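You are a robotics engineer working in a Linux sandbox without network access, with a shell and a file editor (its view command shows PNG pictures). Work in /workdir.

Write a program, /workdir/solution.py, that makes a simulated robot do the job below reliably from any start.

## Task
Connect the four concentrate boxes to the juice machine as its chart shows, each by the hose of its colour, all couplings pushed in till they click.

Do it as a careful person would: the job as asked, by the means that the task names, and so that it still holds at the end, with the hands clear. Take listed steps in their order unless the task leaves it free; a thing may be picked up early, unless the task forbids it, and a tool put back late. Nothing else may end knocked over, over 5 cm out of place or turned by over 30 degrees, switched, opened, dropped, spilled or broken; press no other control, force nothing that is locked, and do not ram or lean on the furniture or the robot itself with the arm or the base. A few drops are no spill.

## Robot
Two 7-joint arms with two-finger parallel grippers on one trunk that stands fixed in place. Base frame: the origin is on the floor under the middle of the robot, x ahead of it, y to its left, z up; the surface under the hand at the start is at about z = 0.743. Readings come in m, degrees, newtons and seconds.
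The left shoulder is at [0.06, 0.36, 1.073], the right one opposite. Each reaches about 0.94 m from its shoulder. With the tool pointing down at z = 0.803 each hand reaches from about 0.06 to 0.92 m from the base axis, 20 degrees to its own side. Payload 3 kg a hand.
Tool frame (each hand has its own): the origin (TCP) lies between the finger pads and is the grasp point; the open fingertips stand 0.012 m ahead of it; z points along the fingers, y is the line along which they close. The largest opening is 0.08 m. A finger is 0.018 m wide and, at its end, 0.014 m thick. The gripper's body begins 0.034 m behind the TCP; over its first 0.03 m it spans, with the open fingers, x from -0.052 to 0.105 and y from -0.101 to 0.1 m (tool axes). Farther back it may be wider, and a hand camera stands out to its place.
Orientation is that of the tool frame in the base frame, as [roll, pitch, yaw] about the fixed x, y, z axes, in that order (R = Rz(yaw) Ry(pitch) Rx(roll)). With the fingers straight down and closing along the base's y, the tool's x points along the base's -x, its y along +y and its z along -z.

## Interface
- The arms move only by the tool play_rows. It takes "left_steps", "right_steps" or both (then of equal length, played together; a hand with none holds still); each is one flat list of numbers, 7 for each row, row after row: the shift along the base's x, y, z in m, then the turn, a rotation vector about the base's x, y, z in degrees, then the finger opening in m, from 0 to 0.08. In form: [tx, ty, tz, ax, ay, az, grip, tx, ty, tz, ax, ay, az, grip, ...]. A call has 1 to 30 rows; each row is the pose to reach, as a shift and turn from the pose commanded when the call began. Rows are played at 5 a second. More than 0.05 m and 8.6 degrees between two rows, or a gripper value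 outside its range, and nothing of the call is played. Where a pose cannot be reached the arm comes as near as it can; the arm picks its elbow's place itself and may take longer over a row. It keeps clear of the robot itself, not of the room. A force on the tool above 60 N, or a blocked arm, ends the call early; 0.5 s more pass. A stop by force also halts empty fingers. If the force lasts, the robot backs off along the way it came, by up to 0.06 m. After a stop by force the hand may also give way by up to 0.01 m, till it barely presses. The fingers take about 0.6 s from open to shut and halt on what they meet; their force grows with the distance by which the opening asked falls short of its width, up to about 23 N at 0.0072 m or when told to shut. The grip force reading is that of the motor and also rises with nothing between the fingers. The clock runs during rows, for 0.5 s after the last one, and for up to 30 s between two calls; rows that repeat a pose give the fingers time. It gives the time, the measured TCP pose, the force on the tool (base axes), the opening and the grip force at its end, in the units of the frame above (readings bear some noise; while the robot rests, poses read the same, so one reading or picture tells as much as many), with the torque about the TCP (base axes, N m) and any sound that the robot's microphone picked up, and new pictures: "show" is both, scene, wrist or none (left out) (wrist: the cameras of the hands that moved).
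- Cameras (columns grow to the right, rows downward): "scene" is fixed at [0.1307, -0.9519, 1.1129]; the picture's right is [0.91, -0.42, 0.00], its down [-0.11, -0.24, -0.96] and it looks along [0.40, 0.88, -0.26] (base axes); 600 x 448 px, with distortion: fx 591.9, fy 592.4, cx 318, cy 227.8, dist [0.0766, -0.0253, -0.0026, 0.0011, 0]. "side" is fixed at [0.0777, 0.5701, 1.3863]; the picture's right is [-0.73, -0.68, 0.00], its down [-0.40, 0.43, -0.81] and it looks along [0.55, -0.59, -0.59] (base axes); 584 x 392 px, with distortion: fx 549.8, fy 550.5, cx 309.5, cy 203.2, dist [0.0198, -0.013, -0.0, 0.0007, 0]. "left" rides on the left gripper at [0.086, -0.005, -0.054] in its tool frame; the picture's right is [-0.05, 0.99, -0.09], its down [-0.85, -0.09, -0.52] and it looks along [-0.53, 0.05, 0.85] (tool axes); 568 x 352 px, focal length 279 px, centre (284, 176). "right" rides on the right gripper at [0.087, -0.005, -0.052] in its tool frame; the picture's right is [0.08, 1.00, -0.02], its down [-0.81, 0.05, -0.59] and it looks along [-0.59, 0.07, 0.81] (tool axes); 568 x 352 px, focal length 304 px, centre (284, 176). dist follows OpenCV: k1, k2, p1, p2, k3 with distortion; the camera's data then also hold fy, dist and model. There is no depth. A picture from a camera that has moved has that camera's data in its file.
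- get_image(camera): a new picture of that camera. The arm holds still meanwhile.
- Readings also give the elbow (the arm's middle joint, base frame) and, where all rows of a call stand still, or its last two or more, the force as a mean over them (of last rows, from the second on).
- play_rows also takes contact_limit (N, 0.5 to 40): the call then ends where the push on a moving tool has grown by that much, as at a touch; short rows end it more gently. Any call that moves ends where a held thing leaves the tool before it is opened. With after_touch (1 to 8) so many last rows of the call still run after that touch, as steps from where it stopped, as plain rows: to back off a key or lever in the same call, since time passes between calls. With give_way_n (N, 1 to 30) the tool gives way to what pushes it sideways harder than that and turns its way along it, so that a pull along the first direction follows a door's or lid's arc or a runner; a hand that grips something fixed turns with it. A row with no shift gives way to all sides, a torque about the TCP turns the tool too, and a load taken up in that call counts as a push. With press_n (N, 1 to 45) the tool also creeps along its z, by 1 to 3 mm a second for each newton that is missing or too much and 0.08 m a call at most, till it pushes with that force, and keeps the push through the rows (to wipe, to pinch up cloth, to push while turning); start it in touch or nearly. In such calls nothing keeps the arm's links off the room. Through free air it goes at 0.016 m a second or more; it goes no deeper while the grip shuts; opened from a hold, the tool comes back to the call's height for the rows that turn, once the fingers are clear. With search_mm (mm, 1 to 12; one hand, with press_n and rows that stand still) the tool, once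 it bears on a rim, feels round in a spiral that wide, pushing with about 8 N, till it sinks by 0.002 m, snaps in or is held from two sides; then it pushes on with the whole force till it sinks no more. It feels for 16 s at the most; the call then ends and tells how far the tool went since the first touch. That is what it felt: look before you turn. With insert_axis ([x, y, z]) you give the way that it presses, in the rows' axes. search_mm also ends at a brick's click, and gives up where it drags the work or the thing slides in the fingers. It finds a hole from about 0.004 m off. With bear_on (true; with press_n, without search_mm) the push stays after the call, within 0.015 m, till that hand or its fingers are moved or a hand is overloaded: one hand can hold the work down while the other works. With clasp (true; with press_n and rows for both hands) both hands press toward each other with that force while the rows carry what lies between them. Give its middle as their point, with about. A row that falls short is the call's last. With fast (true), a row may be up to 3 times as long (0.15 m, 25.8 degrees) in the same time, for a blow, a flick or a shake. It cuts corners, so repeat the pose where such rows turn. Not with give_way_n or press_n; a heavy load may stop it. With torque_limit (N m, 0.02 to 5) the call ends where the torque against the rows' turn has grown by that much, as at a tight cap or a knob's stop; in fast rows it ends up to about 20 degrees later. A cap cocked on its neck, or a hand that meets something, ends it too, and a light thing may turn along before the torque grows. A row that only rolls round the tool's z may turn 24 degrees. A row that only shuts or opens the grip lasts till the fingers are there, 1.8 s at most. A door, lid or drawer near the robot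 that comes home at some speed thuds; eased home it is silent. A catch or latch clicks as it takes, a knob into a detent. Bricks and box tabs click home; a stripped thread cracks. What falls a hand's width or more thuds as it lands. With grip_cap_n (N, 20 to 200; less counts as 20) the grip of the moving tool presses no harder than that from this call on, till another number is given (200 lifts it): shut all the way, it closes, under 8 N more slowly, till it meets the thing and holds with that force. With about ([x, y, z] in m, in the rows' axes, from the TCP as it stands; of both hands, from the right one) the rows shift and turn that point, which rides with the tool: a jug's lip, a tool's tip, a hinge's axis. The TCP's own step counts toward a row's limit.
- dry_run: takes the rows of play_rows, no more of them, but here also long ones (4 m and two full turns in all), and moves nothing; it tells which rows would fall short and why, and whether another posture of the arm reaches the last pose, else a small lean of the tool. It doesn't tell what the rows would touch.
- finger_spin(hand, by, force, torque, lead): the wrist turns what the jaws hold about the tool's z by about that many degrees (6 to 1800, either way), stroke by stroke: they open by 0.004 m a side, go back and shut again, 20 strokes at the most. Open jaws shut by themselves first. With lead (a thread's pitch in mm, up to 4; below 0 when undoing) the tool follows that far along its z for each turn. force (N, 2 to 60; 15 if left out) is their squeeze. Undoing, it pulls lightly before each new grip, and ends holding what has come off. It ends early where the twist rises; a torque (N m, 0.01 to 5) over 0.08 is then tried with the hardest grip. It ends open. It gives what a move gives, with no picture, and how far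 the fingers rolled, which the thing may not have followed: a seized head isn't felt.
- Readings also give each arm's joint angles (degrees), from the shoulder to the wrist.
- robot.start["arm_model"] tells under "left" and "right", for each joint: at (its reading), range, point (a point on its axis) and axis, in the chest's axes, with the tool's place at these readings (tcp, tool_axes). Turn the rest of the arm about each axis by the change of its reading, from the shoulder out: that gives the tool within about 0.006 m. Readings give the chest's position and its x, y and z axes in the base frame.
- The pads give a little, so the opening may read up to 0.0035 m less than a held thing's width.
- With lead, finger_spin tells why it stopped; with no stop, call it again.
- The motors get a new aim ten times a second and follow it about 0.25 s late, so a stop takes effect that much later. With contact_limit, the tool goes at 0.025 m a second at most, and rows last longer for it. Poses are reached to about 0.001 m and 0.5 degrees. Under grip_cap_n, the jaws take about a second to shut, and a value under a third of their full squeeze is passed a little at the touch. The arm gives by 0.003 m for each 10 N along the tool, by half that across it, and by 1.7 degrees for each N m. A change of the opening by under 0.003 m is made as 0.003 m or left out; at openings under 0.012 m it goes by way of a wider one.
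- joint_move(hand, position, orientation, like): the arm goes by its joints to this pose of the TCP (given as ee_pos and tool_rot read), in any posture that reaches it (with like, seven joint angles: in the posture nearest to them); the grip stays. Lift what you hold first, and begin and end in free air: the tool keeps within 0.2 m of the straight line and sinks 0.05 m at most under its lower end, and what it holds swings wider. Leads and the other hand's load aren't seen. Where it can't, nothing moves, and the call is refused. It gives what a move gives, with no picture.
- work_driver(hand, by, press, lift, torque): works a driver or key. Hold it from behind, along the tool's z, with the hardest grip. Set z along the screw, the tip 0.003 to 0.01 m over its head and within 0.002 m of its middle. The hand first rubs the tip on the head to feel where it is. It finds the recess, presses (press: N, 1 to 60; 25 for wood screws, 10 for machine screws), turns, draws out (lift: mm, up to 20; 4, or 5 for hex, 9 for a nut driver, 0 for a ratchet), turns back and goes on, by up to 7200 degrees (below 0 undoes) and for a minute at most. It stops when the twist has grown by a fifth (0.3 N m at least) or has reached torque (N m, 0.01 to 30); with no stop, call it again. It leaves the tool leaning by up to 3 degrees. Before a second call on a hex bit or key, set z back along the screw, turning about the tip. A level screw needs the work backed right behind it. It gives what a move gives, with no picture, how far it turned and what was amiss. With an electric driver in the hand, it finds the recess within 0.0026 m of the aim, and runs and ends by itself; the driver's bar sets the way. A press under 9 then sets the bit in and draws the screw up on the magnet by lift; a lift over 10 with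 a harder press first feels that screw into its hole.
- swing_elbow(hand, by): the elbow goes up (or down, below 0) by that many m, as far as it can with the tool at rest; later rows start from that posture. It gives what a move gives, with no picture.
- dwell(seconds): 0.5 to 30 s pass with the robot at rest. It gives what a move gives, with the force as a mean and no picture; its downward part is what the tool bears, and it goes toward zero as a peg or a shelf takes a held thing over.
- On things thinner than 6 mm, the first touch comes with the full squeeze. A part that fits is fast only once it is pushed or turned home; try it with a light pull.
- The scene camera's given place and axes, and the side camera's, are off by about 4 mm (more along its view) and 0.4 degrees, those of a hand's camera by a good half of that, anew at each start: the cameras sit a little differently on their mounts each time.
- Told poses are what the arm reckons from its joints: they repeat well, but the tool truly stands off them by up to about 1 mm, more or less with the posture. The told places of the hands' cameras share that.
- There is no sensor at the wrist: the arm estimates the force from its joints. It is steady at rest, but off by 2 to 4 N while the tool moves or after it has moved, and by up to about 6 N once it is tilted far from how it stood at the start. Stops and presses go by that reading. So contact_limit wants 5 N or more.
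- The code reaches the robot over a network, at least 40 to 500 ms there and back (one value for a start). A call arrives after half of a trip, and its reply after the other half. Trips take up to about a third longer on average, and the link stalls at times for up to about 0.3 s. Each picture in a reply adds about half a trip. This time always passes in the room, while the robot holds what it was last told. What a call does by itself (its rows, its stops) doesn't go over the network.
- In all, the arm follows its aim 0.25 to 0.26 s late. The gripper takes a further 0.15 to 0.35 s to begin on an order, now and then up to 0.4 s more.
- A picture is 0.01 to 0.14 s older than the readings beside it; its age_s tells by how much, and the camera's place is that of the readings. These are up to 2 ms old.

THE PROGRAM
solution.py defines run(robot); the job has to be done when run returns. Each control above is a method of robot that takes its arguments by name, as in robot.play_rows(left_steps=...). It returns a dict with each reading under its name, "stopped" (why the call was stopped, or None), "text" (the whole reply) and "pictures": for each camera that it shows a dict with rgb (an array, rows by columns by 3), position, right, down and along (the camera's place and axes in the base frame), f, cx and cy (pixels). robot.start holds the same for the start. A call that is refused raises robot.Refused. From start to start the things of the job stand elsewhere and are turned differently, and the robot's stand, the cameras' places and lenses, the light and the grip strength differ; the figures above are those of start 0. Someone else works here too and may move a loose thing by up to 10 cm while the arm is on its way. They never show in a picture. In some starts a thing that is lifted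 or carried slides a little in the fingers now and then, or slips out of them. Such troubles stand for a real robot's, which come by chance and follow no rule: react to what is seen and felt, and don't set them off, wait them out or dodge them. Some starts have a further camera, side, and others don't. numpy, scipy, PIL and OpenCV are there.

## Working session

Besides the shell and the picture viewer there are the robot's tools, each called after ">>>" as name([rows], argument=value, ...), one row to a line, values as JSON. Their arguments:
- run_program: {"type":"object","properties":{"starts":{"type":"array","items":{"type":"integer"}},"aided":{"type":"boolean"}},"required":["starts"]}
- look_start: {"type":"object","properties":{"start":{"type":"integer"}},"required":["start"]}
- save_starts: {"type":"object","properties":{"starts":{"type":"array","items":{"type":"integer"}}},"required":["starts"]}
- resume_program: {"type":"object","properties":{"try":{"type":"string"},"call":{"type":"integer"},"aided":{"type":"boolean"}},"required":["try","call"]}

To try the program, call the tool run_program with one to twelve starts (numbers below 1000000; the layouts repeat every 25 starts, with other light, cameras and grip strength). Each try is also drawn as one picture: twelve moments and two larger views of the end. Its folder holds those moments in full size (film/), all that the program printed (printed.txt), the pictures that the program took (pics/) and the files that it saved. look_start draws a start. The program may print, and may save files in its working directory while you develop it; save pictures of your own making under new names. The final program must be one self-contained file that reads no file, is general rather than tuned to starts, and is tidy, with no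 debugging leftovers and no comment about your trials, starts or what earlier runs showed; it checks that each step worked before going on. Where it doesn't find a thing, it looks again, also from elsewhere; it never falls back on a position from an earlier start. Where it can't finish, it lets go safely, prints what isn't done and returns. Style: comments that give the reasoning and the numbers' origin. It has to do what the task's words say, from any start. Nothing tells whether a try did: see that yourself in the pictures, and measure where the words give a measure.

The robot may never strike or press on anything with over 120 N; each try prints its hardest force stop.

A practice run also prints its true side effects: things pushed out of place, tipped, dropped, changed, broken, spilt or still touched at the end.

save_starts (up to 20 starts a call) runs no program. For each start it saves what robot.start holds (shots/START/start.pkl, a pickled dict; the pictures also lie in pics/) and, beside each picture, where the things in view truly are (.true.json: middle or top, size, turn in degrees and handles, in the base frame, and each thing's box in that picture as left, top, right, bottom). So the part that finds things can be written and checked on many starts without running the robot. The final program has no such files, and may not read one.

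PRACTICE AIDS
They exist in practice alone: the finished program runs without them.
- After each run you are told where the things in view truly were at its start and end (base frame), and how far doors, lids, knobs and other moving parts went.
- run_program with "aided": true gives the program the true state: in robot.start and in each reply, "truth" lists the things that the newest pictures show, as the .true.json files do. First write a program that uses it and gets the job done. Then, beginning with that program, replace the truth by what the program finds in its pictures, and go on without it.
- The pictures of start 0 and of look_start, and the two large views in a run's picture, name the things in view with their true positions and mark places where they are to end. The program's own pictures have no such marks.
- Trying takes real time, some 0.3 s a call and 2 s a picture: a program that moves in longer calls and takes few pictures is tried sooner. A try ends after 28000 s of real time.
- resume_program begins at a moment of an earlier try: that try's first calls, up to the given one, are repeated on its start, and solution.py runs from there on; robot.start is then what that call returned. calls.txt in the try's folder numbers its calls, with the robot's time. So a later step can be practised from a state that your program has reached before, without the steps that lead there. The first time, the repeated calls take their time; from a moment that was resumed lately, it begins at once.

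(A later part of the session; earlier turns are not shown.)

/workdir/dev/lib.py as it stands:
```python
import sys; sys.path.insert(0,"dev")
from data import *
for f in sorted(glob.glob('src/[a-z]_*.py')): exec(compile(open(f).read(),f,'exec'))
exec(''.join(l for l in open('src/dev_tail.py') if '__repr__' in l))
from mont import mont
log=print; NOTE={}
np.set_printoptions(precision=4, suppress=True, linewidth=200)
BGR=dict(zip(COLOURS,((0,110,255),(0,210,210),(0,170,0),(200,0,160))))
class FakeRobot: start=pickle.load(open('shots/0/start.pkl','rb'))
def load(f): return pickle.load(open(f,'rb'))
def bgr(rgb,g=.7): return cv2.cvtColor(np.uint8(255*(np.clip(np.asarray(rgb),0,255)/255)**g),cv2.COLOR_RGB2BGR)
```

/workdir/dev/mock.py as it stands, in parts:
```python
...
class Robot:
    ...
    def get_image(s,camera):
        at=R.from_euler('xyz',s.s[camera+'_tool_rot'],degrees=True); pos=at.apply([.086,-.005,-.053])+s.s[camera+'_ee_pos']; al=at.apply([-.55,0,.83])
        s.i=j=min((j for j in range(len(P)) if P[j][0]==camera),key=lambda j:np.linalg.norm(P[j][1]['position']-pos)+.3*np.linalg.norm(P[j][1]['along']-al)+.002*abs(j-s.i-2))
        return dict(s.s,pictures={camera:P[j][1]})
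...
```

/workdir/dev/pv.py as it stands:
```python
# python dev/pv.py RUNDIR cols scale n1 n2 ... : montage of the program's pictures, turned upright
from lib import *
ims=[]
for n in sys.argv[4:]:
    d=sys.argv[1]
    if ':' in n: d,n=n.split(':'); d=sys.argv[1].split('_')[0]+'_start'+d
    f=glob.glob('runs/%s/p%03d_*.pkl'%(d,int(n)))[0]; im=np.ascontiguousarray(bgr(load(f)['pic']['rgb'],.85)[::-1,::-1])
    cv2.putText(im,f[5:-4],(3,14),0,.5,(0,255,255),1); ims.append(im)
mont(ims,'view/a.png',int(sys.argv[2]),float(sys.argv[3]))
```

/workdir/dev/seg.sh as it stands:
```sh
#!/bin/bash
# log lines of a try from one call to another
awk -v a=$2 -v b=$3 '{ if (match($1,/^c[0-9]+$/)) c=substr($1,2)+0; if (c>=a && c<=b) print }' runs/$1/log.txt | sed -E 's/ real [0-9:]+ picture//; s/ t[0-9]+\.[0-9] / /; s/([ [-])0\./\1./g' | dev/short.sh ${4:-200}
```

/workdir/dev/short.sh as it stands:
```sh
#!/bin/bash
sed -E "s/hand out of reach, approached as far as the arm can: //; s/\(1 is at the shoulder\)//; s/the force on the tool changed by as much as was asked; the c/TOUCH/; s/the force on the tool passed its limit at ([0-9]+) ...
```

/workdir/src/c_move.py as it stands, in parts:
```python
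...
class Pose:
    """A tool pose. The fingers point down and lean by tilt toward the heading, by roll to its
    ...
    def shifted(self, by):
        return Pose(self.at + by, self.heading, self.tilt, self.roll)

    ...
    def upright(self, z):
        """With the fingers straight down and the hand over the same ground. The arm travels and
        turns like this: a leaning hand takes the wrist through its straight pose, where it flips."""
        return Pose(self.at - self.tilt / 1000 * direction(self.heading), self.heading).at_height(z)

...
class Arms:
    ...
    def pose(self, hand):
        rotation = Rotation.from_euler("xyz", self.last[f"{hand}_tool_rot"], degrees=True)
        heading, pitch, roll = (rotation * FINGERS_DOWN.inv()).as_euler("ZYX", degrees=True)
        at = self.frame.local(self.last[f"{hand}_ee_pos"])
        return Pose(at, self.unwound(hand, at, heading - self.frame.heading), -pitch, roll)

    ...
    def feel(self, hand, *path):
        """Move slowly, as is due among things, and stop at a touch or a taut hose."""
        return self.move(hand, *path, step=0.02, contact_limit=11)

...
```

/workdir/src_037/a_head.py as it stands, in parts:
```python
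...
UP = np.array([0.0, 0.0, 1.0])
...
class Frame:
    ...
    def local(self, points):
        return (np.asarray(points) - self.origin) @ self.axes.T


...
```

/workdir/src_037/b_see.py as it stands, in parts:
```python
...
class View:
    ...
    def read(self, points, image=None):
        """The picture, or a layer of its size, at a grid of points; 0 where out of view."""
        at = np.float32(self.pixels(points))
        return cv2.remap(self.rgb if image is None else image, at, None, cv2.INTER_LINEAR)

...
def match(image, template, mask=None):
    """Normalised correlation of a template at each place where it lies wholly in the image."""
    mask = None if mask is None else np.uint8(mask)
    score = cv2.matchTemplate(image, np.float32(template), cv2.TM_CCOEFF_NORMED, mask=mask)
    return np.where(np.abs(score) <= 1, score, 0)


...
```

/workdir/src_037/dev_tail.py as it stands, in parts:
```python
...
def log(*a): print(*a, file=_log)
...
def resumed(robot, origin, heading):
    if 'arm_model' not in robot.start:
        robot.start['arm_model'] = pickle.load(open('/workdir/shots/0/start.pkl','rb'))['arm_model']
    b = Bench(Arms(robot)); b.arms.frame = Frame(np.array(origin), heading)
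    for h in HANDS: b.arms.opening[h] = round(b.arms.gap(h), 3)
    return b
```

```bash
cd /workdir && dev/seg.sh 046_start711 168 260 200
```

```text
 c168 r [-.1556 .1206 .0996] 48 0 0 F [-1.9,1.3,-1.2] g .0178 J -6 6 52 -12 {cl11} ['IN 10 -5']
 c169 r [-.0579 .0874 .0715] 0 30 0 F [-.8,2.0,-2.1] g .0178 J -28 8 19 37 {cl11} ['IN 10 -5']
 c170 r [-.0571 .0879 .0567] -0 30 0 F [.6,1.2,-1.6] g .0178 J -27 9 19 37 {cl11} ['IN 10 -5']
 c171 r [-.0426 .0881 .0569] -0 30 0 F [-1.8,-1.0,-2.9] g .0178 J -27 9 21 37 {cl7} TOUCH ['IN 10 -5']
 c172 r [-.0386 .0878 .0591] 0 30 -0 F [-1.3,.8,-2.4] g .0178 J -26 8 22 37 {pr18,se6} SANK; the comm ['went: [.0038,-.0002,.0019]','IN 10 -5']
 depth [.0034 .0002 .0026] False slack .0000
 c173 r [-.0385 .0881 .0591] -0 30 -0 F [-17.4,-4.6,2.1] g .0178 J -27 8 22 37 ['IN 10 -5']
 depth [.0035 .0005 .0026] False slack .0000
 c174 r [-.0384 .0869 .0592] -1 29 4 F [-7.1,4.1,-12.0] g .0175 J -22 9 18 34 {pr18,se6} ['went: [.0001,-.0014,.0001]','IN 9 -5']
 depth [ .0036 -.0007 .0027] False slack .0000
 c175 r [-.0385 .0875 .0589] 0 30 0 F [-11.9,.2,-7.4] g .0178 J -26 8 21 37 ['IN 9 -5']
 depth [ .0035 -.0001 .0024] False slack .0000
 c176 p033_right
 c177 r [-.0386 .0877 .0589] -0 30 -0 F [-1.0,4.1,-7.2] g .0178 J -26 7 22 37 MISS .004 ['IN 10 -5']
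 c178 r [-.0556 .0863 .0632] -0 30 0 F [1.0,.3,-2.8] g .0178 J -27 7 19 38 MISS .005 ['IN 10 -6']
plug purple/machine NONE
 c179 r [-.2423 .1747 .1 ] 127 -0 0 F [1.2,1.0,-.8] g .0178 J 9 -8 49 -75 {cl11} ['IN 10 -5']
 c180 r [-.2718 .1904 .0998] 151 -0 0 F [1.8,1.0,-1.1] g .0178 J 14 -13 48 -94 {cl11} ['IN 10 -5']
 c181 r [-.2979 .2057 .0407] 151 30 -0 F [.9,-1.4,.3] g .0178 J 28 6 55 -113 {cl11} ['IN 9 -5']
 c182 r [-.2964 .2048 .0177] 151 30 0 F [1.6,-1.8,1.5] g .0178 J 27 5 53 -113 {cl7} ['IN 10 -5']
 c183 r [-.2964 .2048 .0179] 151 30 0 F [1.1,-2.3,1.1] g .0376 J 27 5 53 -113 
 c184 r [-.2713 .1899 .3099] 151 0 0 F [-.1,.7,-4.4] g .0376 J 17 -8 71 -97 {cl11} 
 c185 l [-.2623 .2747 .4746] 0 17 0 F [.3,3.4,.1] g .0799 J 5 -2 61 14 
 c185 r [-.2621 -.2647 .4746] -0 17 0 F [-.4,.7,-.8] g .0799 J 2 -1 61 9 
 c186 p034_left
 c187 p035_right
boxes .91 h81 .074 .377 1 | .90 h135 .055 .223 -1 | .94 h325 .059 -.218 1 | .91 h104 .082 -.426 -2
 c188 l [-.2814 .275 .4375] -0 -7 -0 F [.4,3.2,1.4] g .0799 J 3 2 84 11 
 c188 r [-.2814 -.2646 .4365] 1 -7 -0 F [.1,.5,.4] g .0799 J 1 1 84 7 
 c189 p036_left
 c190 p037_right
 filled .96* .77* .00 .00 .00 .00 .00 .98*
couplings green ['0.91 -.250 .140 60','0.83 -.264 -.378 -60','0.54 -.348 -.114 -120']
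couplings purple ['0.83 -.302 .208 150','0.53 -.166 .044 105','0.51 -.270 .178 150']
couplings yellow ['0.95 -.196 -.226 -75','0.92 -.272 .334 105','0.74 .056 .002 -180']
NEXT purple/machine right (-.292 .203 .0155 h150 t30)
 c191 r [-.2664 .1876 .2806] 150 0 0 F [-.3,2.4,-.8] g .0799 J 23 -12 68 -94 
 c191 l [-.3918 .5739 .4525] -0 -0 0 F [-.3,2.5,1.0] g .0799 J -19 -11 81 -18 
 c192 r [-.2664 .1876 .2505] 150 -0 0 F [-.7,1.0,-.1] g .0799 J 22 -13 64 -93 
 c192 l [-.3921 .5735 .4527] -0 -0 0 F [-.9,.6,.0] g .0799 J -19 -11 81 -18 
 c193 p038_right
closer purple/machine ['0.90 -.305 .214 144']
GRIP right (-.296 .208 .0155 h154 t30)
 c194 r [-.2687 .1942 .25 ] 154 -0 -0 F [.0,-.6,-.7] g .0386 J 23 -14 64 -97 
 c194 l [-.392 .5738 .4537] 0 0 0 F [-2.3,.8,-.9] g .0799 J -19 -10 81 -18 
 c195 r [-.2962 .2072 .0401] 154 30 -0 F [.9,-1.2,1.0] g .0386 J 32 0 57 -112 {cl11} 
 c196 r [-.2964 .2079 .0153] 154 30 -0 F [-.2,-2.2,.3] g .0386 J 32 -1 56 -112 {cl7} 
 c197 r [-.2964 .2078 .0153] 154 30 -0 F [.1,-2.4,.5] g .0178 J 32 -1 56 -112 ['IN 8 -5']
 c198 r [-.1605 .1252 .1002] 54 0 -0 F [-.3,1.7,-1.7] g .0178 J 0 0 52 -15 {cl11} ['IN 9 -5']
 c199 r [-.0579 .0877 .0714] 0 30 0 F [-.6,.7,-1.5] g .0178 J -23 0 19 43 {cl11} ['IN 9 -5']
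 c200 r [-.0565 .0875 .0538] 0 30 -0 F [-.4,-.7,-1.1] g .0178 J -23 0 19 43 {cl11} ['IN 9 -5']
 c201 r [-.0423 .0882 .0535] 0 30 -0 F [-1.7,1.9,.4] g .0178 J -22 0 21 42 {cl7} TOUCH ['IN 8 -5']
 c202 r [-.0376 .088 .0581] 0 30 -0 F [-.6,1.4,-1.4] g .0178 J -22 0 21 42 {pr18,se6} SANK; the comm ['went: [.0048,.0001,.0046]','IN 9 -4']
 depth [.0044 .0004 .0016] False slack .0000
 c203 r [-.0375 .0884 .0581] -0 30 -0 F [-15.2,-3.0,2.3] g .0178 J -22 0 22 42 ['IN 8 -4']
 depth [.0045 .0008 .0016] False slack .0000
 c204 r [-.0372 .0872 .0582] -2 30 4 F [-3.6,5.3,-11.0] g .0175 J -19 1 17 40 {pr18,se6} ['went: [.0002,-.0015,-.0001]','IN 8 -5']
 depth [ .0048 -.0004 .0017] False slack .0000
 c205 r [-.0372 .0878 .0581] -0 30 -0 F [-15.4,-3.0,-7.5] g .0175 J -22 0 22 42 ['IN 8 -4']
 depth [.0048 .0002 .0016] False slack .0000
 c206 p039_right
 c207 r [-.0372 .0876 .0581] 0 30 0 F [2.7,3.3,-8.3] g .0175 J -21 0 22 42 MISS .005 ['IN 8 -5']
 c208 r [-.0563 .0872 .0632] -0 30 0 F [.2,1.2,-1.6] g .0178 J -23 0 19 43 MISS .005 ['IN 9 -5']
plug purple/machine NONE
 c209 r [-.2329 .1721 .1003] 123 -0 -0 F [-.8,1.6,-1.3] g .0175 J 15 -14 50 -69 {cl11} ['IN 9 -5']
 c210 r [-.2694 .1934 .0994] 154 -0 -0 F [.9,-1.2,.1] g .0175 J 20 -19 49 -94 {cl11} ['IN 9 -5']
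 c211 r [-.2957 .2081 .0413] 154 30 0 F [.5,-.6,1.7] g .0175 J 34 -2 58 -111 {cl11} ['IN 9 -5']
 c212 r [-.2959 .2075 .0174] 154 30 0 F [.5,.0,1.1] g .0175 J 33 -2 56 -111 {cl7} ['IN 9 -5']
 c213 r [-.2956 .2074 .0175] 154 30 0 F [.7,.1,1.0] g .0376 J 33 -2 56 -111 
 c214 r [-.2692 .1938 .3105] 154 -0 -0 F [.2,-1.1,-.8] g .0376 J 25 -13 72 -97 {cl11} 
 c215 l [-.2629 .2752 .4749] -0 17 0 F [1.6,1.5,1.9] g .0799 J 6 -1 61 13 
 c215 r [-.2626 -.2647 .4745] 0 17 -0 F [.0,1.2,-1.6] g .0799 J 9 2 60 6 
 c216 p040_left
 c217 p041_right
boxes .90 h81 .076 .377 1 | .91 h135 .055 .222 -1 | .94 h325 .059 -.217 1 | .91 h104 .082 -.425 -1
 c218 l [-.2807 .2742 .4368] 0 -7 0 F [-.1,.3,-.1] g .0799 J 4 2 84 11 
 c218 r [-.2806 -.2654 .4353] 0 -8 -0 F [1.7,-1.0,.3] g .0799 J 9 3 85 6 
 c219 p042_left
 c220 p043_right
 filled .98* .98* .00 .00 .00 .00 .00 .97*
couplings green ['0.90 -.250 .140 60','0.84 -.262 -.378 -60','0.53 -.348 -.114 -120']
couplings purple ['0.82 -.294 .214 135','0.51 -.168 .044 105','0.49 -.048 -.220 -180']
couplings yellow ['0.93 -.200 -.224 -75','0.93 -.272 .332 105','0.70 .054 .002 -180']
NEXT purple/machine right (-.286 .206 .0155 h135 t30)
 c221 r [-.2649 .1854 .2513] 135 0 0 F [.7,.3,-.9] g .0799 J 29 -17 65 -77 
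 c221 l [-.3923 .5739 .4531] 0 -0 -0 F [-.9,1.4,2.4] g .0799 J -18 -9 82 -19 
 c222 p044_right
closer purple/machine ['0.88 -.299 .220 141']
GRIP right (-.290 .213 .0155 h141 t30)
 c223 r [-.268 .1942 .2494] 141 -0 0 F [1.0,.9,-1.0] g .0337 J 30 -18 66 -81 
 c223 l [-.3919 .5737 .4541] -0 0 0 F [-.8,.5,1.0] g .0799 J -17 -9 81 -19 
 c224 r [-.2902 .2134 .0414] 141 30 -0 F [.4,-2.4,1.0] g .0337 J 40 -7 48 -97 {cl11} 
 c225 r [-.2898 .2129 .0161] 141 30 -0 F [-.1,-1.3,1.9] g .0337 J 39 -7 46 -97 {cl7} 
 c226 r [-.2897 .2129 .0158] 141 30 -0 F [-.5,-1.5,2.7] g .0182 J 39 -7 47 -97 ['IN 9 -5']
 c227 r [-.1484 .1174 .0988] 39 0 0 F [.3,.4,-1.2] g .0182 J 6 -5 53 1 {cl11} ['IN 9 -6']
 c228 r [-.0586 .0885 .071 ] -0 30 0 F [-2.6,1.4,-1.5] g .0182 J -17 -11 20 50 {cl11} ['IN 9 -5']
 c229 r [-.0565 .0902 .0557] -0 30 0 F [-1.9,.7,-1.6] g .0182 J -17 -11 19 50 {cl11} ['IN 8 -5']
 c230 r [-.0425 .0921 .0552] 0 30 0 F [-1.2,1.9,-.8] g .0182 J -16 -11 21 49 {cl7} TOUCH ['IN 8 -6']
 c231 r [-.0367 .0883 .0585] 2 30 -3 F [-2.7,-1.3,-1.7] g .0178 J -17 -11 25 48 {pr18,se6} SANK; the comm ['went: [.0058,-.0035,.0024]','IN 9 -5']
 depth [.0053 .0007 .002 ] False slack .0000
 c232 r [-.0364 .0879 .0583] 0 30 -0 F [-12.4,-1.1,.8] g .0178 J -16 -10 22 48 ['IN 8 -6']
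 depth [.0056 .0003 .0018] False slack .0000
 c233 r [-.0359 .0869 .0586] -1 29 4 F [-8.3,.7,-5.3] g .0178 J -13 -9 19 46 {pr18,se6} ['went: [.0004,-.0011,.0002]','IN 8 -5']
 depth [ .0061 -.0007 .0021] False slack .0000
 c234 r [-.0359 .0876 .0579] 0 30 -0 F [-12.6,.2,-4.1] g .0178 J -16 -10 22 48 ['IN 8 -5']
 depth [ .0061 -. .0014] False slack .0000
 c235 p045_right
 c236 r [-.0359 .0875 .0578] 0 30 0 F [1.2,4.5,-5.0] g .0178 J -16 -10 21 48 MISS .004 ['IN 8 -5']
 c237 r [-.057 .086 .061] 0 31 0 F [1.5,.2,-.5] g .0178 J -18 -11 19 50 ['IN 9 -5']
plug purple/machine NONE
 c238 r [-.1123 .0996 .1028] 25 -0 -0 F [4.7,-4.3,.6] g .0178 J 3 -3 57 12 {cl11} TOUCH ['IN 9 -6']
 c239 r [-.1124 .0998 .048 ] 24 -0 -0 F [5.3,-4.5,4.9] g .0178 J 3 -3 53 13 {cl11} ['IN 8 -5']
 c240 r [-.1095 .0987 .0307] 25 -0 -0 F [4.1,-2.9,3.1] g .0178 J 3 -3 52 11 {cl7} TOUCH ['IN 9 -5']
 c241 r [-.11 .0986 .031 ] 25 -0 -0 F [-.5,-.7,.3] g .0337 J 3 -3 52 11 
 c242 r [-.1217 .101 .307 ] 24 0 0 F [1.5,1.3,-1.8] g .0337 J 4 -3 78 12 MISS .004 {cl11} 
 c243 l [-.2618 .2759 .4746] 0 17 0 F [-.1,2.1,-.2] g .0799 J 8 0 61 12 
 c243 r [-.2625 -.2653 .4747] -0 17 -0 F [-.3,1.3,-1.6] g .0799 J -5 -6 61 13 
 c244 p046_left
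 c245 p047_right
boxes .90 h81 .075 .377 1 | .92 h135 .055 .223 -1 | .90 h104 .082 -.426 -2
 c246 l [-.3024 .353 .5342] 0 17 -0 F [.6,2.5,.7] g .0799 J 1 0 70 4 
 c246 r [-.3021 -.1847 .5342] 0 17 0 F [-.4,.9,-.3] g .0799 J 0 -6 71 22 
 c247 p048_left
 c248 p049_right
boxes .92 h81 .075 .376 1 | .90 h135 .055 .221 -1 | .90 h104 .082 -.426 -2
 c249 l [-.2323 .1947 .5146] -0 17 0 F [.2,1.2,2.7] g .0799 J 14 -2 67 21 
 c249 r [-.2321 -.343 .5151] 0 17 0 F [.2,.5,-1.6] g .0799 J -13 -6 66 3 
 c250 p050_left
 c251 p051_right
boxes .91 h81 .074 .378 1 | .91 h132 .054 .224 0 | .92 h104 .082 -.425 -1
```

```bash
cd /workdir && cat > dev/ins.py <<'EOF'
"""one line per push_in: depth/z/IN after each step (S search, p press)"""
import sys,re,glob
for d in sorted(glob.glob('runs/%s*'%sys.argv[1])):
    print('==',d[5:])
    L=open(d+'/log.txt').read().split('\n'); out=[]; name=''; prev=''; first=True
    for i,l in enumerate(L):
        if l.startswith('NEXT') and 'None' not in l: w=l.split(); name=w[1][0]+w[1].split('/')[1][0]; out=[]
        if l.startswith('  depth'):
            v=[float(x) for x in re.search(r'\[(.*?)\]',l)[1].split()]
            m=re.search(r'IN (-?\d+) (-?\d+)',prev); s='S' if 'search_mm' in prev else ''
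            if s and 'sank' not in prev: s='s'
            if not out:
                out.append('c'+re.match(r'  c(\d+)',prev)[1]+(' sl%.0f'%(1000*float(l.split()[-1])) if name[1]=='b' else ''))
                w=re.search(r'went: \[(.*?),',prev)
                if w: out.append('(%.0f)'%(1000*(v[0]-float(w[1]))))
            out.append('%s%.0f,%.0f/%s%s'%(s,v[0]*1000,v[2]*1000,m[1] if m else '?','!' if 'passed its limit' in prev else ''))
        if l.startswith('plug'): print(name,' '.join(out),l.split()[-1][0]); out=[]
        if re.match(r'  c\d+',l): prev=l
EOF
python dev/ins.py 046
```

```text
== 046_start700
gb c84 sl2 s10,1/15 12,-0/15 S12,-1/16 C
gm c130 S10,0/13 12,-0/13 16,-0/13 C
pb c151 sl4 s14,1/16 15,1/16 s15,1/16 18,1/16 21,1/16 C
pm c188 s10,2/15 12,2/15 14,1/14 C
ob c224 sl0 S11,-0/13 13,-0/13 15,-0/13 C
om c257 S10,-2/13 14,-3/13 16,-4/13 C
yb c278 sl0 S12,-2/14 12,-2/14 12,-2/14 12,-2/13 14,-2/13 19,-1/12 22,-0/11 C
ym c302 s9,0/16 11,-0/16 13,-0/16 C
== 046_start701
ob c93 sl7 S14,-2/12 14,-2/12 S15,-1/12 15,-2/11 15,-2/11 15,-2/12 16,-1/11 19,-1/11 C
om c145 S4,-0/11 4,-0/11 s5,-0/11 6,1/11 7,1/12 7,1/11 11,1/11 C
pb c171 sl4 S12,2/10 12,0/10 S12,1/10 13,0/10 13,0/10 13,0/10 16,0/10 18,0/10 C
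pm c211 S6,1/5 6,1/5 S7,1/6 7,1/6 N
pm c252 S2,2/10 2,2/10 S2,2/9 2,1/9 N
pm c279 S1,2/11 1,2/11 s1,1/11 1,1/11 N
yb c322 sl0 s4,-1/10 8,-2/10 s7,-2/10 9,-1/9 9,-1/9 10,-1/10 10,-1/9 13,-0/10 14,-0/10 C
ym c380 S7,2/8 8,1/8 S9,1/8 9,1/8 9,1/8 10,1/7 11,-1/7 14,-1/8 C
gb c408 sl0 S16,-2/9 16,-3/9 16,-3/9 16,-3/9 17,-3/9 18,-2/8 20,-1/9! 21,-1/8 C
pm c626 S6,1/7 6,1/7 S8,-0/7 9,-0/7 9,-0/7 9,-0/7 11,-2/6 12,-2/7 15,-2/7 C
== 046_start702
ob c64 sl0 S14,0/17 C
om c95 S17,0/11 18,0/11 18,0/11 18,0/11 18,0/11 22,-1/10 C
pb c120 sl5 S27,-0/13 C
pm c138 S22,1/10 C
yb  C
ym c191 22,-0/10 C
gb c212 sl4 26,-0/11 C
gm c230 21,-0/12 C
== 046_start704
ob c137 sl0 S14,1/12 14,0/12 17,-0/12 C
om c171 S15,1/10 15,0/10 15,0/9 19,0/10 C
pb c209 sl0 S9,0/15 10,-1/16 S11,1/15 11,-0/16 12,-0/15 15,-1/15 C
gb c264 sl0 S6,1/14 6,-0/15 s7,1/14 7,-0/14 11,-0/14 C
gm c288 13,-0/11 16,-0/11 18,-0/11 C
pm c337 S11,0/14 11,0/14 11,0/14 12,-0/14 15,-0/14 C
ym c373 S11,-1/14 14,-0/14 16,-0/13 C
yb c396 sl0 s8,-0/15 8,-1/14 s7,-1/14 12,-1/14 C
== 046_start711
ob c86 sl6 S12,2/12 13,-0/11 S13,1/11 13,-0/11 13,-0/11 13,-0/11 15,-0/11 18,-0/11 C
om c111 S9,-0/11 10,-0/11 s11,1/11 14,-0/10 C
pb c134 sl1 S14,1/10 15,-0/10 15,-1/10 15,-1/10 15,-0/10 17,-1/10 19,-1/10 C
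pm c172 S3,3/10 4,3/10 s4,3/9 4,2/9 N
pm c202 S4,2/9 4,2/8 s5,2/8 5,2/8 N
pm c231 S5,2/9 6,2/8 s6,2/8 6,1/8 N
== 046_start713
ob c133 sl0 S10,0/14 13,-0/14 C
om c152 S9,1/17 9,0/16 S10,2/16 10,0/17 13,-0/16 C
pb c205 sl1 s17,1/14 20,0/13 C
pm c225 S8,1/18 8,-0/18 s9,1/18 12,-0/19 C
yb c263 sl2 S16,-0/14 17,-1/14 18,-1/14 18,-1/14 19,-1/14 21,-1/14 23,-2/13 C
gm c526 S11,1/14 13,0/14 13,0/14 15,0/14 C
gb c593 sl0 S19,-2/13 21,-1/13 22,-2/13 24,-2/13 28,-3/13 C
ym c615 S10,2/15 11,0/15 S12,2/15 15,0/15 C
== 046_start715
yb c145 sl0 S10,1/15 14,-0/15 15,-0/14 19,-1/14 C
ym c191 S8,1/17 12,-0/17 C
gb c213 sl0 S9,-0/13 12,-1/13 C
gm c233 S10,1/15 14,0/16 C
ob c309 sl0 S11,1/10 13,0/11 15,0/11 C
om c356 S14,1/11 17,0/11 C
pb c377 sl4 s13,1/15 16,1/16 18,1/16 C
pm c398 s10,2/16 13,1/16 C
== 046_start718
ob c90 sl1 s13,2/12 13,0/12 15,0/12 18,0/12 C
om c111 S5,-0/14 6,-0/14 S6,1/14 6,-0/14 N
om c138 S7,1/12 8,-0/12 S9,1/12 9,-0/12 9,-1/12 12,-0/12 C
gb c163 sl5 s3,-6/13 4,-6/13 S9,-7/13 10,-7/13 11,-7/13 11,-8/13 12,-6/13 14,-5/13 16,-4/12 17,-4/11 9,-6/19 10,-7/18 10,-7/17 12,-7/17 13,-7/15 15,-7/14 N
pb c223 sl5 S11,0/13 13,-0/12 s12,-1/13 12,-1/13 16,-1/12 16,-1/12 C
pm c262 S10,-1/10 10,-2/10 s10,-1/10 12,-1/10 12,-1/10 12,-1/10 14,-0/10 16,-0/10 C
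yb c289 sl2 S8,0/12 8,-1/12 s8,-0/13 8,-1/13 9,-1/13 12,-1/13 C
ym c312 S8,-1/11 8,-0/11 S9,1/11 9,-0/12 N
ym c340 S7,-1/11 8,-0/11 S8,1/12 8,-1/12 10,-1/11 10,-0/11 12,-1/12 13,-1/11 C
== 046_start719
ob c91 sl4 s13,1/13 15,-0/13 C
om c122 S8,0/13 9,-0/13 S9,2/13 12,0/14 C
gb c146 sl5 S11,1/17 13,0/17 C
gm c166 S10,-0/12 14,-1/12 C
pb c187 sl7 S19,-0/14 21,-1/13 24,-1/14 C
pm c206 S9,0/13 12,-0/13 C
yb c240 sl0 S16,1/12 20,-0/13 C
ym c259 S9,-0/14 12,-1/14 C
== 046_start720
ob c78 sl9 S12,2/14 15,0/14 s17,-0/14 20,-0/14 21,-1/13 24,-0/14 C
om c114 s11,0/12 11,0/12 S11,0/12 11,0/13 11,0/13 12,-0/12 14,-1/13 16,-1/12 C
gb c141 sl2 S11,2/14 13,0/14 s13,1/14 13,0/14 13,0/14 16,-0/14 C
gm c165 S10,-0/14 13,-0/13 13,-0/13 13,-0/13 16,-0/13 C
pb c189 sl0 S14,1/11 14,0/11 16,0/10 16,0/10 17,0/10 19,0/11 C
pm c255 S6,1/16 9,0/16 s9,1/17 12,-0/16 C
yb  N
yb c312 sl0 S16,0/7 17,-0/6 20,-0/7 25,-0/7 27,-0/7 29,-1/7! C
ym c363 S8,1/15 10,0/15 S11,1/15 14,1/15 C
== 046_start721
pb c71 sl2 S12,0/13 13,-1/13 15,-0/13 15,-1/13 16,-1/13 17,-1/14 19,-1/13 C
pm c106 S11,1/12 13,0/12 15,0/12 C
ob c142 sl0 S8,2/13 10,1/13 s10,-0/13 10,0/13 10,0/13 14,-0/13 15,-0/13 C
om c180 S8,1/13 8,-1/14 s8,1/14 8,-1/14 N
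om c208 S7,2/12 8,1/12 S9,1/12 9,1/11 10,1/12 10,1/12 11,-1/12 14,-1/12 C
yb c249 sl1 s15,0/11 16,0/11 16,0/10 16,-0/10 16,-0/10 18,-1/10 20,-1/10 C
ym c273 S9,1/12 11,0/13 11,-0/13 11,-0/13 14,-0/13 C
gb c296 sl2 S14,0/13 14,-1/12 15,-1/12 16,-1/12 16,-1/12 19,-1/12 21,-0/12 C
gm c320 S6,-1/15 6,-2/15 S6,-1/16 6,-2/15 6,-2/15 6,-2/15 10,-1/15 12,-1/15 C
== 046_start723
ob c109 sl9 S13,1/14 13,0/14 S14,2/14 16,0/14 18,1/14 22,0/14 24,1/14 26,0/14 C
om c146 S6,0/18 7,-0/17 S7,1/17 8,-0/17 N
om c174 S13,1/11 15,1/10 15,1/10 18,1/10 C
pb c240 sl0 s4,-1/10 7,-0/10 S8,-0/10 8,-0/10 N
pb c270 sl3 S14,0/8 18,-0/8 20,-0/8 20,-1/8 21,-1/8 24,-0/9 25,-1/8! C
pm c294 S13,1/11 14,-1/11 14,-1/10 14,-1/10 18,-1/10 C
gb c333 sl3 s10,1/9 15,0/9 21,0/8 24,0/9 28,-0/9! C
gm c356 S11,3/13 11,1/13 11,0/13 15,0/13 C
yb c380 sl0 S8,-1/10 9,-1/9 S9,-1/10 12,-1/9 13,-1/10 13,-1/10 16,-0/9 18,0/9! C
ym c405 S13,1/11 13,0/10 14,-0/10 14,-0/10 18,-0/10 C
```

```bash
cd /workdir && dev/seg.sh 046_start720 262 284 220; grep -n "passed its limit" runs/046_start720/log.txt | cut -c1-400; ls runs/046_start720 | head -80 | tr '\n' ' '; cat dev/tr.py
```

```text
 c262 l [-.1207 .0854 .3098] 0 0 0 F [.7,-2.1,-.3] g .0419 J -15 4 61 18 {cl11} 
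 c263 l [-.2812 .2747 .4378] -0 -7 0 F [.9,-.3,.5] g .0798 J -19 -6 84 10 
 c263 r [-.2805 -.2654 .437 ] -0 -7 -0 F [-.2,-1.1,.4] g .08 J 7 1 84 14 
 c264 p047_left
 c265 p048_right
 filled 1.00* .99* .00 .00 .93* .92* .91* .81*
couplings yellow ['0.93 -.164 -.334 -90','0.90 -.286 .200 120','0.55 -.176 -.022 -90']
NEXT yellow/box right (-.164 -.323 .0155 h-90 t30)
 c266 r [-.1645 -.2921 .2499] -90 0 0 F [1.0,-2.3,.3] g .08 J 2 -1 55 101 
 c266 l [-.3441 .4586 .4623] 0 -0 -0 F [.9,-.8,-.2] g .0798 J -31 -18 84 -4 
 c267 p049_right
closer yellow/box ['0.90 -.163 -.338 -90']
 c268 r [-.1766 -.4915 .2507] 11 -0 0 F [-.5,-1.4,.0] g .08 J 5 -1 54 -17 
 c268 l [-.345 .458 .4633] 0 0 -0 F [1.1,-1.8,.8] g .0798 J -31 -18 84 -4 
 c269 p050_right
socket .97 [((-.0025),(-.002))]
GRIP right (-.163 -.327 .0155 h-90 t30)
 c270 r [-.1626 -.2964 .2497] -90 0 0 F [.4,-.1,-.9] g .0344 J 1 0 55 100 
 c270 l [-.3439 .4584 .4623] 0 0 -0 F [1.5,-2.4,.8] g .0798 J -31 -18 84 -4 
 c271 r [-.1631 -.3277 .0406] -90 30 -0 F [-.4,-.3,.3] g .0344 J -24 -15 44 118 {cl11} 
 c272 r [-.1632 -.327 .0156] -90 30 0 F [-.3,-.3,1.8] g .0344 J -36 1 41 109 {cl7} 
 c273 r [-.1632 -.327 .0156] -90 30 0 F [-.2,-.2,1.9] g .0171 J -36 1 41 109 ['IN 12 -7']
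 c274 r [-.1491 -.3618 .0984] -54 -0 -1 F [-.1,.2,-1.3] g .0171 J -18 16 41 47 {cl11} OVER156['IN 12 -8']
plug yellow/box NONE
 c275 r [-.1631 -.2969 .0999] -90 -0 0 F [-.7,-.7,-.9] g .0171 J -24 21 40 86 {cl11} ['IN 12 -7']
 c276 r [-.1634 -.3231 .0495] -90 25 1 F [.1,-2.5,.8] g .0171 J -37 5 40 104 {cl11} TOUCH ['IN 12 -8']
 c277 r [-.1639 -.3231 .0497] -90 25 1 F [-3.6,-4.3,2.5] g .0341 J -37 5 41 104 
 c278 r [-.163 -.2971 .3098] -90 1 -0 F [-.9,-.5,-1.8] g .0341 J -30 9 64 94 {cl11} 
 c279 l [-.2617 .275 .4745] 0 17 0 F [1.4,-2.4,-1.3] g .0798 J -16 -13 62 15 
 c279 r [-.2623 -.2651 .4747] 0 17 -0 F [-.6,.2,-1.6] g .0795 J -26 -14 60 24 
 untwist right [-26.8 -14.4]
 c280 r [-.2623 -.265 .4746] -0 17 0 F [.4,-1.0,.7] g .0795 J 0 -5 59 19 
 c281 p051_left
 c282 p052_right
boxes .89 h83 .079 .456 0 | .92 h134 .080 .258 1 | .96 h330 -.039 -.199 3 | .91 h102 .070 -.444 11
 c283 l [-.2814 .2749 .437 ] 0 -7 -0 F [1.0,-2.3,.6] g .0798 J -19 -5 83 10 
 c283 r [-.2817 -.2654 .4379] 0 -7 0 F [.9,-.6,.2] g .0795 J -1 1 84 14 
 c284 p053_left
482:  c274 t1018.5 r [-0.1491 -0.3618  0.0984] -54 -0 -1 F [-0.1, 0.2, -1.3] g 0.0171 J -18 16 41 47  {'contact_limit': 11} the force on the tool passed its limit at 156 N (the reading ['IN 12 -8']
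556:  c317 t1155.0 r [-0.0212 -0.4635  0.0552] 10 32 0 F [0.0, -1.2, 2.3] g 0.0171 J 13 3 3 -24   the force on the tool passed its limit at 69 N (the readings ['heard: snap', 'IN 7 -7']
calls.txt film film.png log.txt p001_left.pkl p002_right.pkl p003_left.pkl p004_right.pkl p005_left.pkl p006_right.pkl p007_left.pkl p008_right.pkl p009_left.pkl p010_right.pkl p011_left.pkl p012_right.pkl p013_left.pkl p014_left.pkl p015_right.pkl p016_left.pkl p017_left.pkl p018_left.pkl p019_right.pkl p020_left.pkl p021_left.pkl p022_right.pkl p023_left.pkl p024_left.pkl p025_right.pkl p026_left.pkl p027_left.pkl p028_left.pkl p029_right.pkl p030_left.pkl p031_left.pkl p032_right.pkl p033_right.pkl p034_right.pkl p035_left.pkl p036_right.pkl p037_left.pkl p038_left.pkl p039_right.pkl p040_left.pkl p041_left.pkl p042_right.pkl p043_left.pkl p044_left.pkl p045_right.pkl p046_left.pkl p047_left.pkl p048_right.pkl p049_right.pkl p050_right.pkl p051_left.pkl p052_right.pkl p053_left.pkl p054_right.pkl p055_right.pkl p056_left.pkl p057_right.pkl p058_right.pkl p059_right.pkl p060_left.pkl p061_right.pkl p062_left.pkl p063_left.pkl p064_right.pkl p065_left.pkl p066_left.pkl p067_right.pkl p068_left.pkl p069_left.pkl p070_right.pkl pics printed.txt solution.py # python dev/tr.py RUNDIR words n1 n2 .. : true places (machine frame) of things in some pictures
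from lib import *
for n in sys.argv[3:]:
    f=glob.glob('runs/%s/p%03d_*.pkl'%(sys.argv[1],int(n)))[0]; p=load(f); fr=Frame(*p['note']['machine'])
    print(n,[(t['name'][:10],*fr.local(t['centre']).round(3).tolist(),round(float(wrap(t['yaw']+90-fr.heading))),t['tilt']) for t in p['truth'] if 'yaw' in t and any(w in t['name'] for w in sys.argv[2].split(','))])
```

```bash
cd /workdir && python dev/pv.py 046_start720 2 1.3 48 49 50 52; python dev/tr.py 046_start720 "box" 48 49 50 52; sed -n '274,277p' runs/046_start720/calls.txt | cut -c1-300; ls runs/046_start720/film
```

```text
48 []
49 [('grape conc', 0.08, -0.231, 0.095, 0, 0), ('pineapple ', 0.068, -0.446, 0.095, 10, 0)]
50 [('pineapple ', 0.068, -0.446, 0.095, 10, 0), ('grape conc', 0.08, -0.231, 0.095, 0, 0)]
52 [('grape conc', -0.041, -0.2, 0.095, 2, 0)]
274 1018.5 s play_rows
275 1022.1 s play_rows
276 1025.4 s play_rows
277 1026.7 s play_rows
00_0s.png
01_36s.png
02_96s.png
03_139s.png
04_218s.png
05_279s.png
06_412s.png
07_530s.png
08_740s.png
09_945s.png
10_1238s.png
11_1355s.png
```

View /workdir/view/a.png

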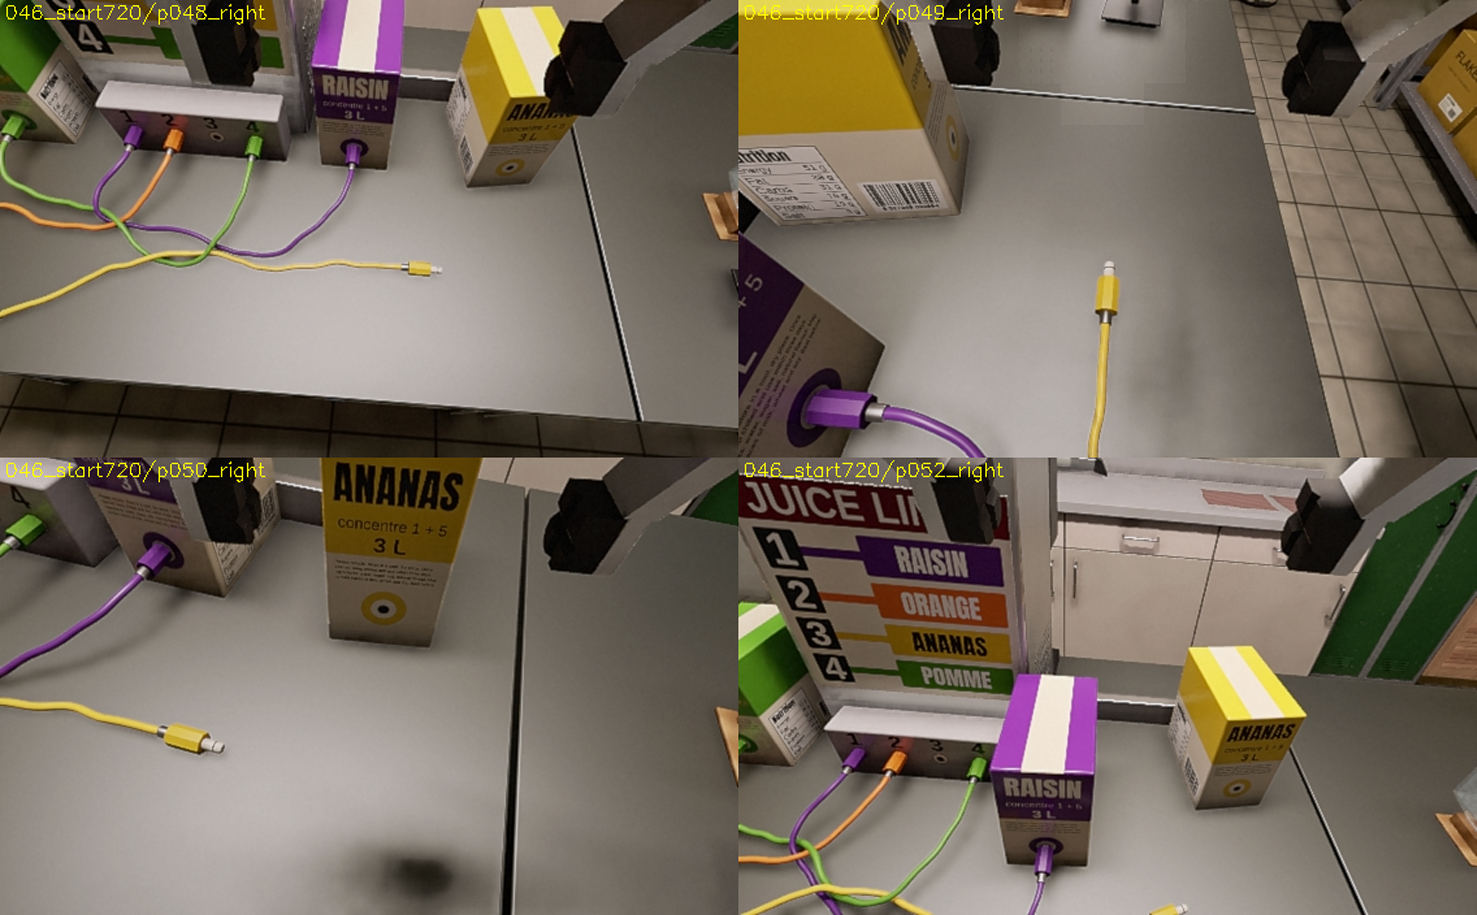

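```bash
cd /workdir && cat dev/t28.py; ls runs | cut -c1-3 | uniq -c | tr '\n' ' '; time python dev/t28.py 019 025 026 034 037 046 2>&1 | cut -c1-250
```

```text
# jumps of boxes between pictures that no push explains
from lib import *
import re
for d in sorted(sum((glob.glob('runs/%s_*'%r) for r in sys.argv[1:]),[])):
    last={}; ctx=[]; c=0
    for l in open(d+'/log.txt'):
        if l.startswith(('plan','GRIP','NEXT','plug')): ctx.append(' '.join(l.split()[:3 if l.startswith('plug') else 2])+('>' if '->' in l and l.startswith('GRIP') else ''))
        m=re.search(r'c(\d+) real \S+ picture (p\d+_\w+)',l)
        if not m: continue
        try: p=load(f'{d}/{m[2]}.pkl')
        except Exception: continue
        for t in p['truth'] or []:
            if 'concentrate' in t['name']:
                n=t['name'][:5]; col={'grape':'purple','apple':'green','orang':'orange','pinea':'yellow'}[n]
                if n in last:
                    t0,i,c0,k0=last[n]; dd=np.linalg.norm(np.subtract(t['centre'],t0['centre']))
                    if (dd>.02 or abs(t['tilt']-t0['tilt'])>3) and not any(x.startswith('plan') for x in ctx[i:]):
                        print(d[5:],n,'c%s-%s'%(c0,m[1]),'t%d-%d'%(k0,p['state']['clock']),'%.3f'%dd,t0['yaw'],t['yaw'],t['tilt'],ctx[i:][-4:])
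                last[n]=(t,len(ctx),m[1],p['state']['clock'])
      1 002       1 004       1 005       6 006       6 007       5 008      12 009       6 010      11 011       8 012       6 013       1 014       1 015       4 016       1 017       1 018      12 019       4 020       3 021       1 022       1 023       1 024      12 025      12 026       1 027       1 028       1 029       1 030       1 031       1 032       1 033      12 034       1 035       1 036       6 037       1 038       1 039       1 040       1 041       1 042       1 043       1 044       1 045      12 046 019_start208 grape c170-182 t505-541 0.021 -88.0 -78.0 0 ['plug purple/machine CLICK', 'NEXT yellow/box']
019_start224 pinea c260-271 t771-784 0.027 -87.0 -90.0 0 []
019_start224 pinea c271-372 t784-1086 0.027 -90.0 -87.0 0 ['GRIP right', 'plug green/box CLICK', 'NEXT green/machine', 'GRIP left']
019_start315 pinea c239-251 t683-715 0.188 -92.0 -113.0 90 ['GRIP right>']
026_start406 grape c145-158 t524-582 0.036 -90.0 -98.0 61 ['GRIP right>', 'NEXT purple/box']
026_start415 pinea c216-232 t792-857 0.029 -81.0 -95.0 0 ['GRIP right>', 'NEXT purple/box']
026_start509 grape c71-83 t249-306 0.017 -93.0 -95.0 8 ['GRIP right']
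026_start509 grape c83-98 t306-351 0.016 -95.0 -94.0 0 ['plug purple/box NONE', 'NEXT purple/box']
026_start509 grape c149-160 t492-540 0.007 -95.0 -95.0 5 ['GRIP right']
026_start509 grape c160-166 t540-549 0.007 -95.0 -94.0 0 []
026_start509 grape c187-198 t595-641 0.013 -94.0 -95.0 8 ['GRIP right']
026_start509 grape c198-203 t641-648 0.012 -95.0 -95.0 0 []
034_start416 apple c358-395 t1432-1590 0.023 -96.0 -62.0 0 ['plug green/box CLICK', 'NEXT purple/box', 'GRIP right>', 'NEXT green/box']
034_start503 apple c1230-1256 t3899-3998 0.022 -89.0 -88.0 0 ['plug green/box NONE', 'NEXT green/machine', 'GRIP left']
034_start507 pinea c691-706 t2232-2284 0.037 -92.0 -98.0 0 ['GRIP right>', 'NEXT yellow/box']
034_start617 grape c107-163 t417-636 0.032 -86.0 -83.0 0 ['NEXT purple/machine', 'GRIP right', 'plug purple/machine CLICK', 'NEXT yellow/box']
037_start406 grape c206-217 t765-813 0.207 -91.0 -42.0 0 ['GRIP left>']
037_start514 pinea c327-344 t1248-1320 0.038 -90.0 -90.0 0 ['GRIP right']
037_start514 pinea c344-354 t1320-1346 0.021 -90.0 -98.0 0 []
037_start612 pinea c310-325 t1135-1189 0.027 -95.0 -109.0 0 ['GRIP right>', 'NEXT green/machine']
046_start713 pinea c348-517 t1234-1841 0.025 -90.0 -116.0 0 ['GRIP left>', 'NEXT yellow/machine', 'GRIP right>', 'NEXT green/machine']
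046_start720 grape c269-281 t993-1042 0.125 -84.0 -81.0 0 ['GRIP right', 'plug yellow/box NONE']
real	0m3.514s
user	0m0.952s
sys	0m1.801s
```

```bash
cd /workdir && cat dev/x.py | head -40; cat dev/frame.py dev/build.sh; python dev/tr.py 046_start711 "grape,purple" 43 45 47 49 51;  python dev/tr.py 037_start406 "grape" 36 37 38 39 40 41 42 2>&1 | cut -c1-200
```

```text
def show(arms, tag):
    l = arms.last
    print(tag, l['clock'], [(arms.frame.local(t['centre']).round(3).tolist(), t.get('yaw'), t.get('tilt')) for t in l.get('truth') or [] if t['name'].startswith(('purple', 'grape'))][2:], [x for x in l['text'].split('\n') if 'heard' in x])
    return any(t['name'].startswith('grape') and (t['tilt'] or t['yaw'] != -91) for t in l['truth'])
def run(robot):
    b = resumed(robot, ORIGIN, HEADING); arms = b.arms
    for z in (.05, .06, .064, .068, .072, .076, .08, .09, .1):
        arms.feel('left', arms.pose('left').upright(z))
        if show(arms, (z, arms.last['left_force'])): break
        for cam in ('left', 'right'):
            cv2.imwrite('my_%s.png' % cam, np.uint8(robot.get_image(camera=cam)['pictures'][cam]['rgb'])[::-1, ::-1, ::-1])
        robot.get_image(camera='side')
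ORIGIN,HEADING=[0.726, -0.0036, 0.7446],-1.0
# python dev/frame.py RUNDIR : appends that try's frame to dev/x.py
import re,sys
L=open(f'/workdir/runs/{sys.argv[1]}/log.txt').read(); m=re.search(r'machine Frame\(origin=array\(\[(.*?)\]\), heading=np.float64\((.*?)\)',L); z=re.search(r'table True \S+ (\S+)',L)
o=[float(x) for x in m[1].split(',')]; o[2]=float(z[1]) if z else o[2]; open('/workdir/dev/x.py','a').write(f'ORIGIN,HEADING={o},{m[2]}\n')
#!/bin/bash
# dev build: sources + logging tail (+ optional extra file); "final" strips the dev lines
cd /workdir
if [ "$1" = final ]; then
  cat src/[a-z]_*.py | grep -v '#dev$' | sed -e :a -e '/^\n*$/{$d;N;ba' -e '}' > solution.py
else
  cat src/[a-z]_*.py src/dev_tail.py $1 > solution.py
fi
python -m py_compile solution.py && wc -l solution.py; rm -rf __pycache__
43 [('purple cou', -0.298, 0.217, 0.011, 51, 77), ('purple cou', -0.036, -0.217, 0.049, -66, 91)]
45 [('purple cou', -0.028, 0.087, 0.053, -170, 81), ('purple cou', -0.036, -0.217, 0.049, -66, 90), ('grape conc', 0.057, -0.216, 0.095, 1, 0)]
47 [('purple cou', -0.129, -0.259, 0.01, 12, 83), ('purple cou', 0.237, -0.245, 0.213, 108, 18)]
49 [('purple cou', -0.129, -0.259, 0.01, 12, 83), ('purple cou', 0.237, -0.245, 0.213, 108, 18)]
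51 [('purple cou', -0.129, -0.259, 0.01, 12, 83), ('purple cou', 0.237, -0.245, 0.213, 108, 18)]
36 [('grape conc', -0.122, -0.285, 0.094, 49, 0)]
37 [('grape conc', -0.122, -0.285, 0.094, 49, 0)]
38 [('grape conc', -0.122, -0.285, 0.094, 49, 0)]
39 [('grape conc', -0.122, -0.285, 0.094, 49, 0)]
40 [('grape conc', -0.122, -0.285, 0.094, 49, 0)]
41 [('grape conc', -0.122, -0.285, 0.094, 49, 0)]
42 [('grape conc', -0.122, -0.285, 0.094, 49, 0)]
```

```bash
cd /workdir && python dev/tr.py 037_start406 "grape" 31 32 33 34 35 2>&1 | cut -c1-200; grep -n "c239 \|c251 " runs/019_start315/log.txt | cut -c1-100; cat > dev/x.py <<'EOF'
def show(robot, arms, tag):
    l = arms.last; T = robot.get_image(camera='scene')['truth']
    print(tag, l['clock'], l['right_force'], l['stopped'], [(arms.frame.local(t['centre']).round(4).tolist(), t.get('yaw'), t.get('tilt')) for t in T if t['name'].startswith(('grape'))], [x for x in l['text'].split('\n') if 'heard' in x])
def run(robot):
    b = resumed(robot, ORIGIN, HEADING); arms = b.arms
    held = arms.pose('right'); show(robot, arms, 'start')
    arms.feel('right', held.shifted(0.025 * UP)); show(robot, arms, 'lift')
    arms.feel('right', held.upright(.1)); show(robot, arms, 'up')
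    for k in range(1, 6):
        arms.feel('right', Pose(np.array([-.19, -.297 - .03 * k, .1]), -90 + 15 * k)); show(robot, arms, k)
    arms.last = robot.dwell(seconds=20); show(robot, arms, 'dwell')
EOF
python dev/frame.py 046_start720; dev/build.sh dev/x.py
```

```text
31 []
32 []
33 []
34 []
35 [('grape conc', 0.082, -0.253, 0.094, 0, 0)]
408:  c239 real 10:49:07 picture p053_right
429:  c251 real 10:50:18 picture p054_left
1578 solution.py
```

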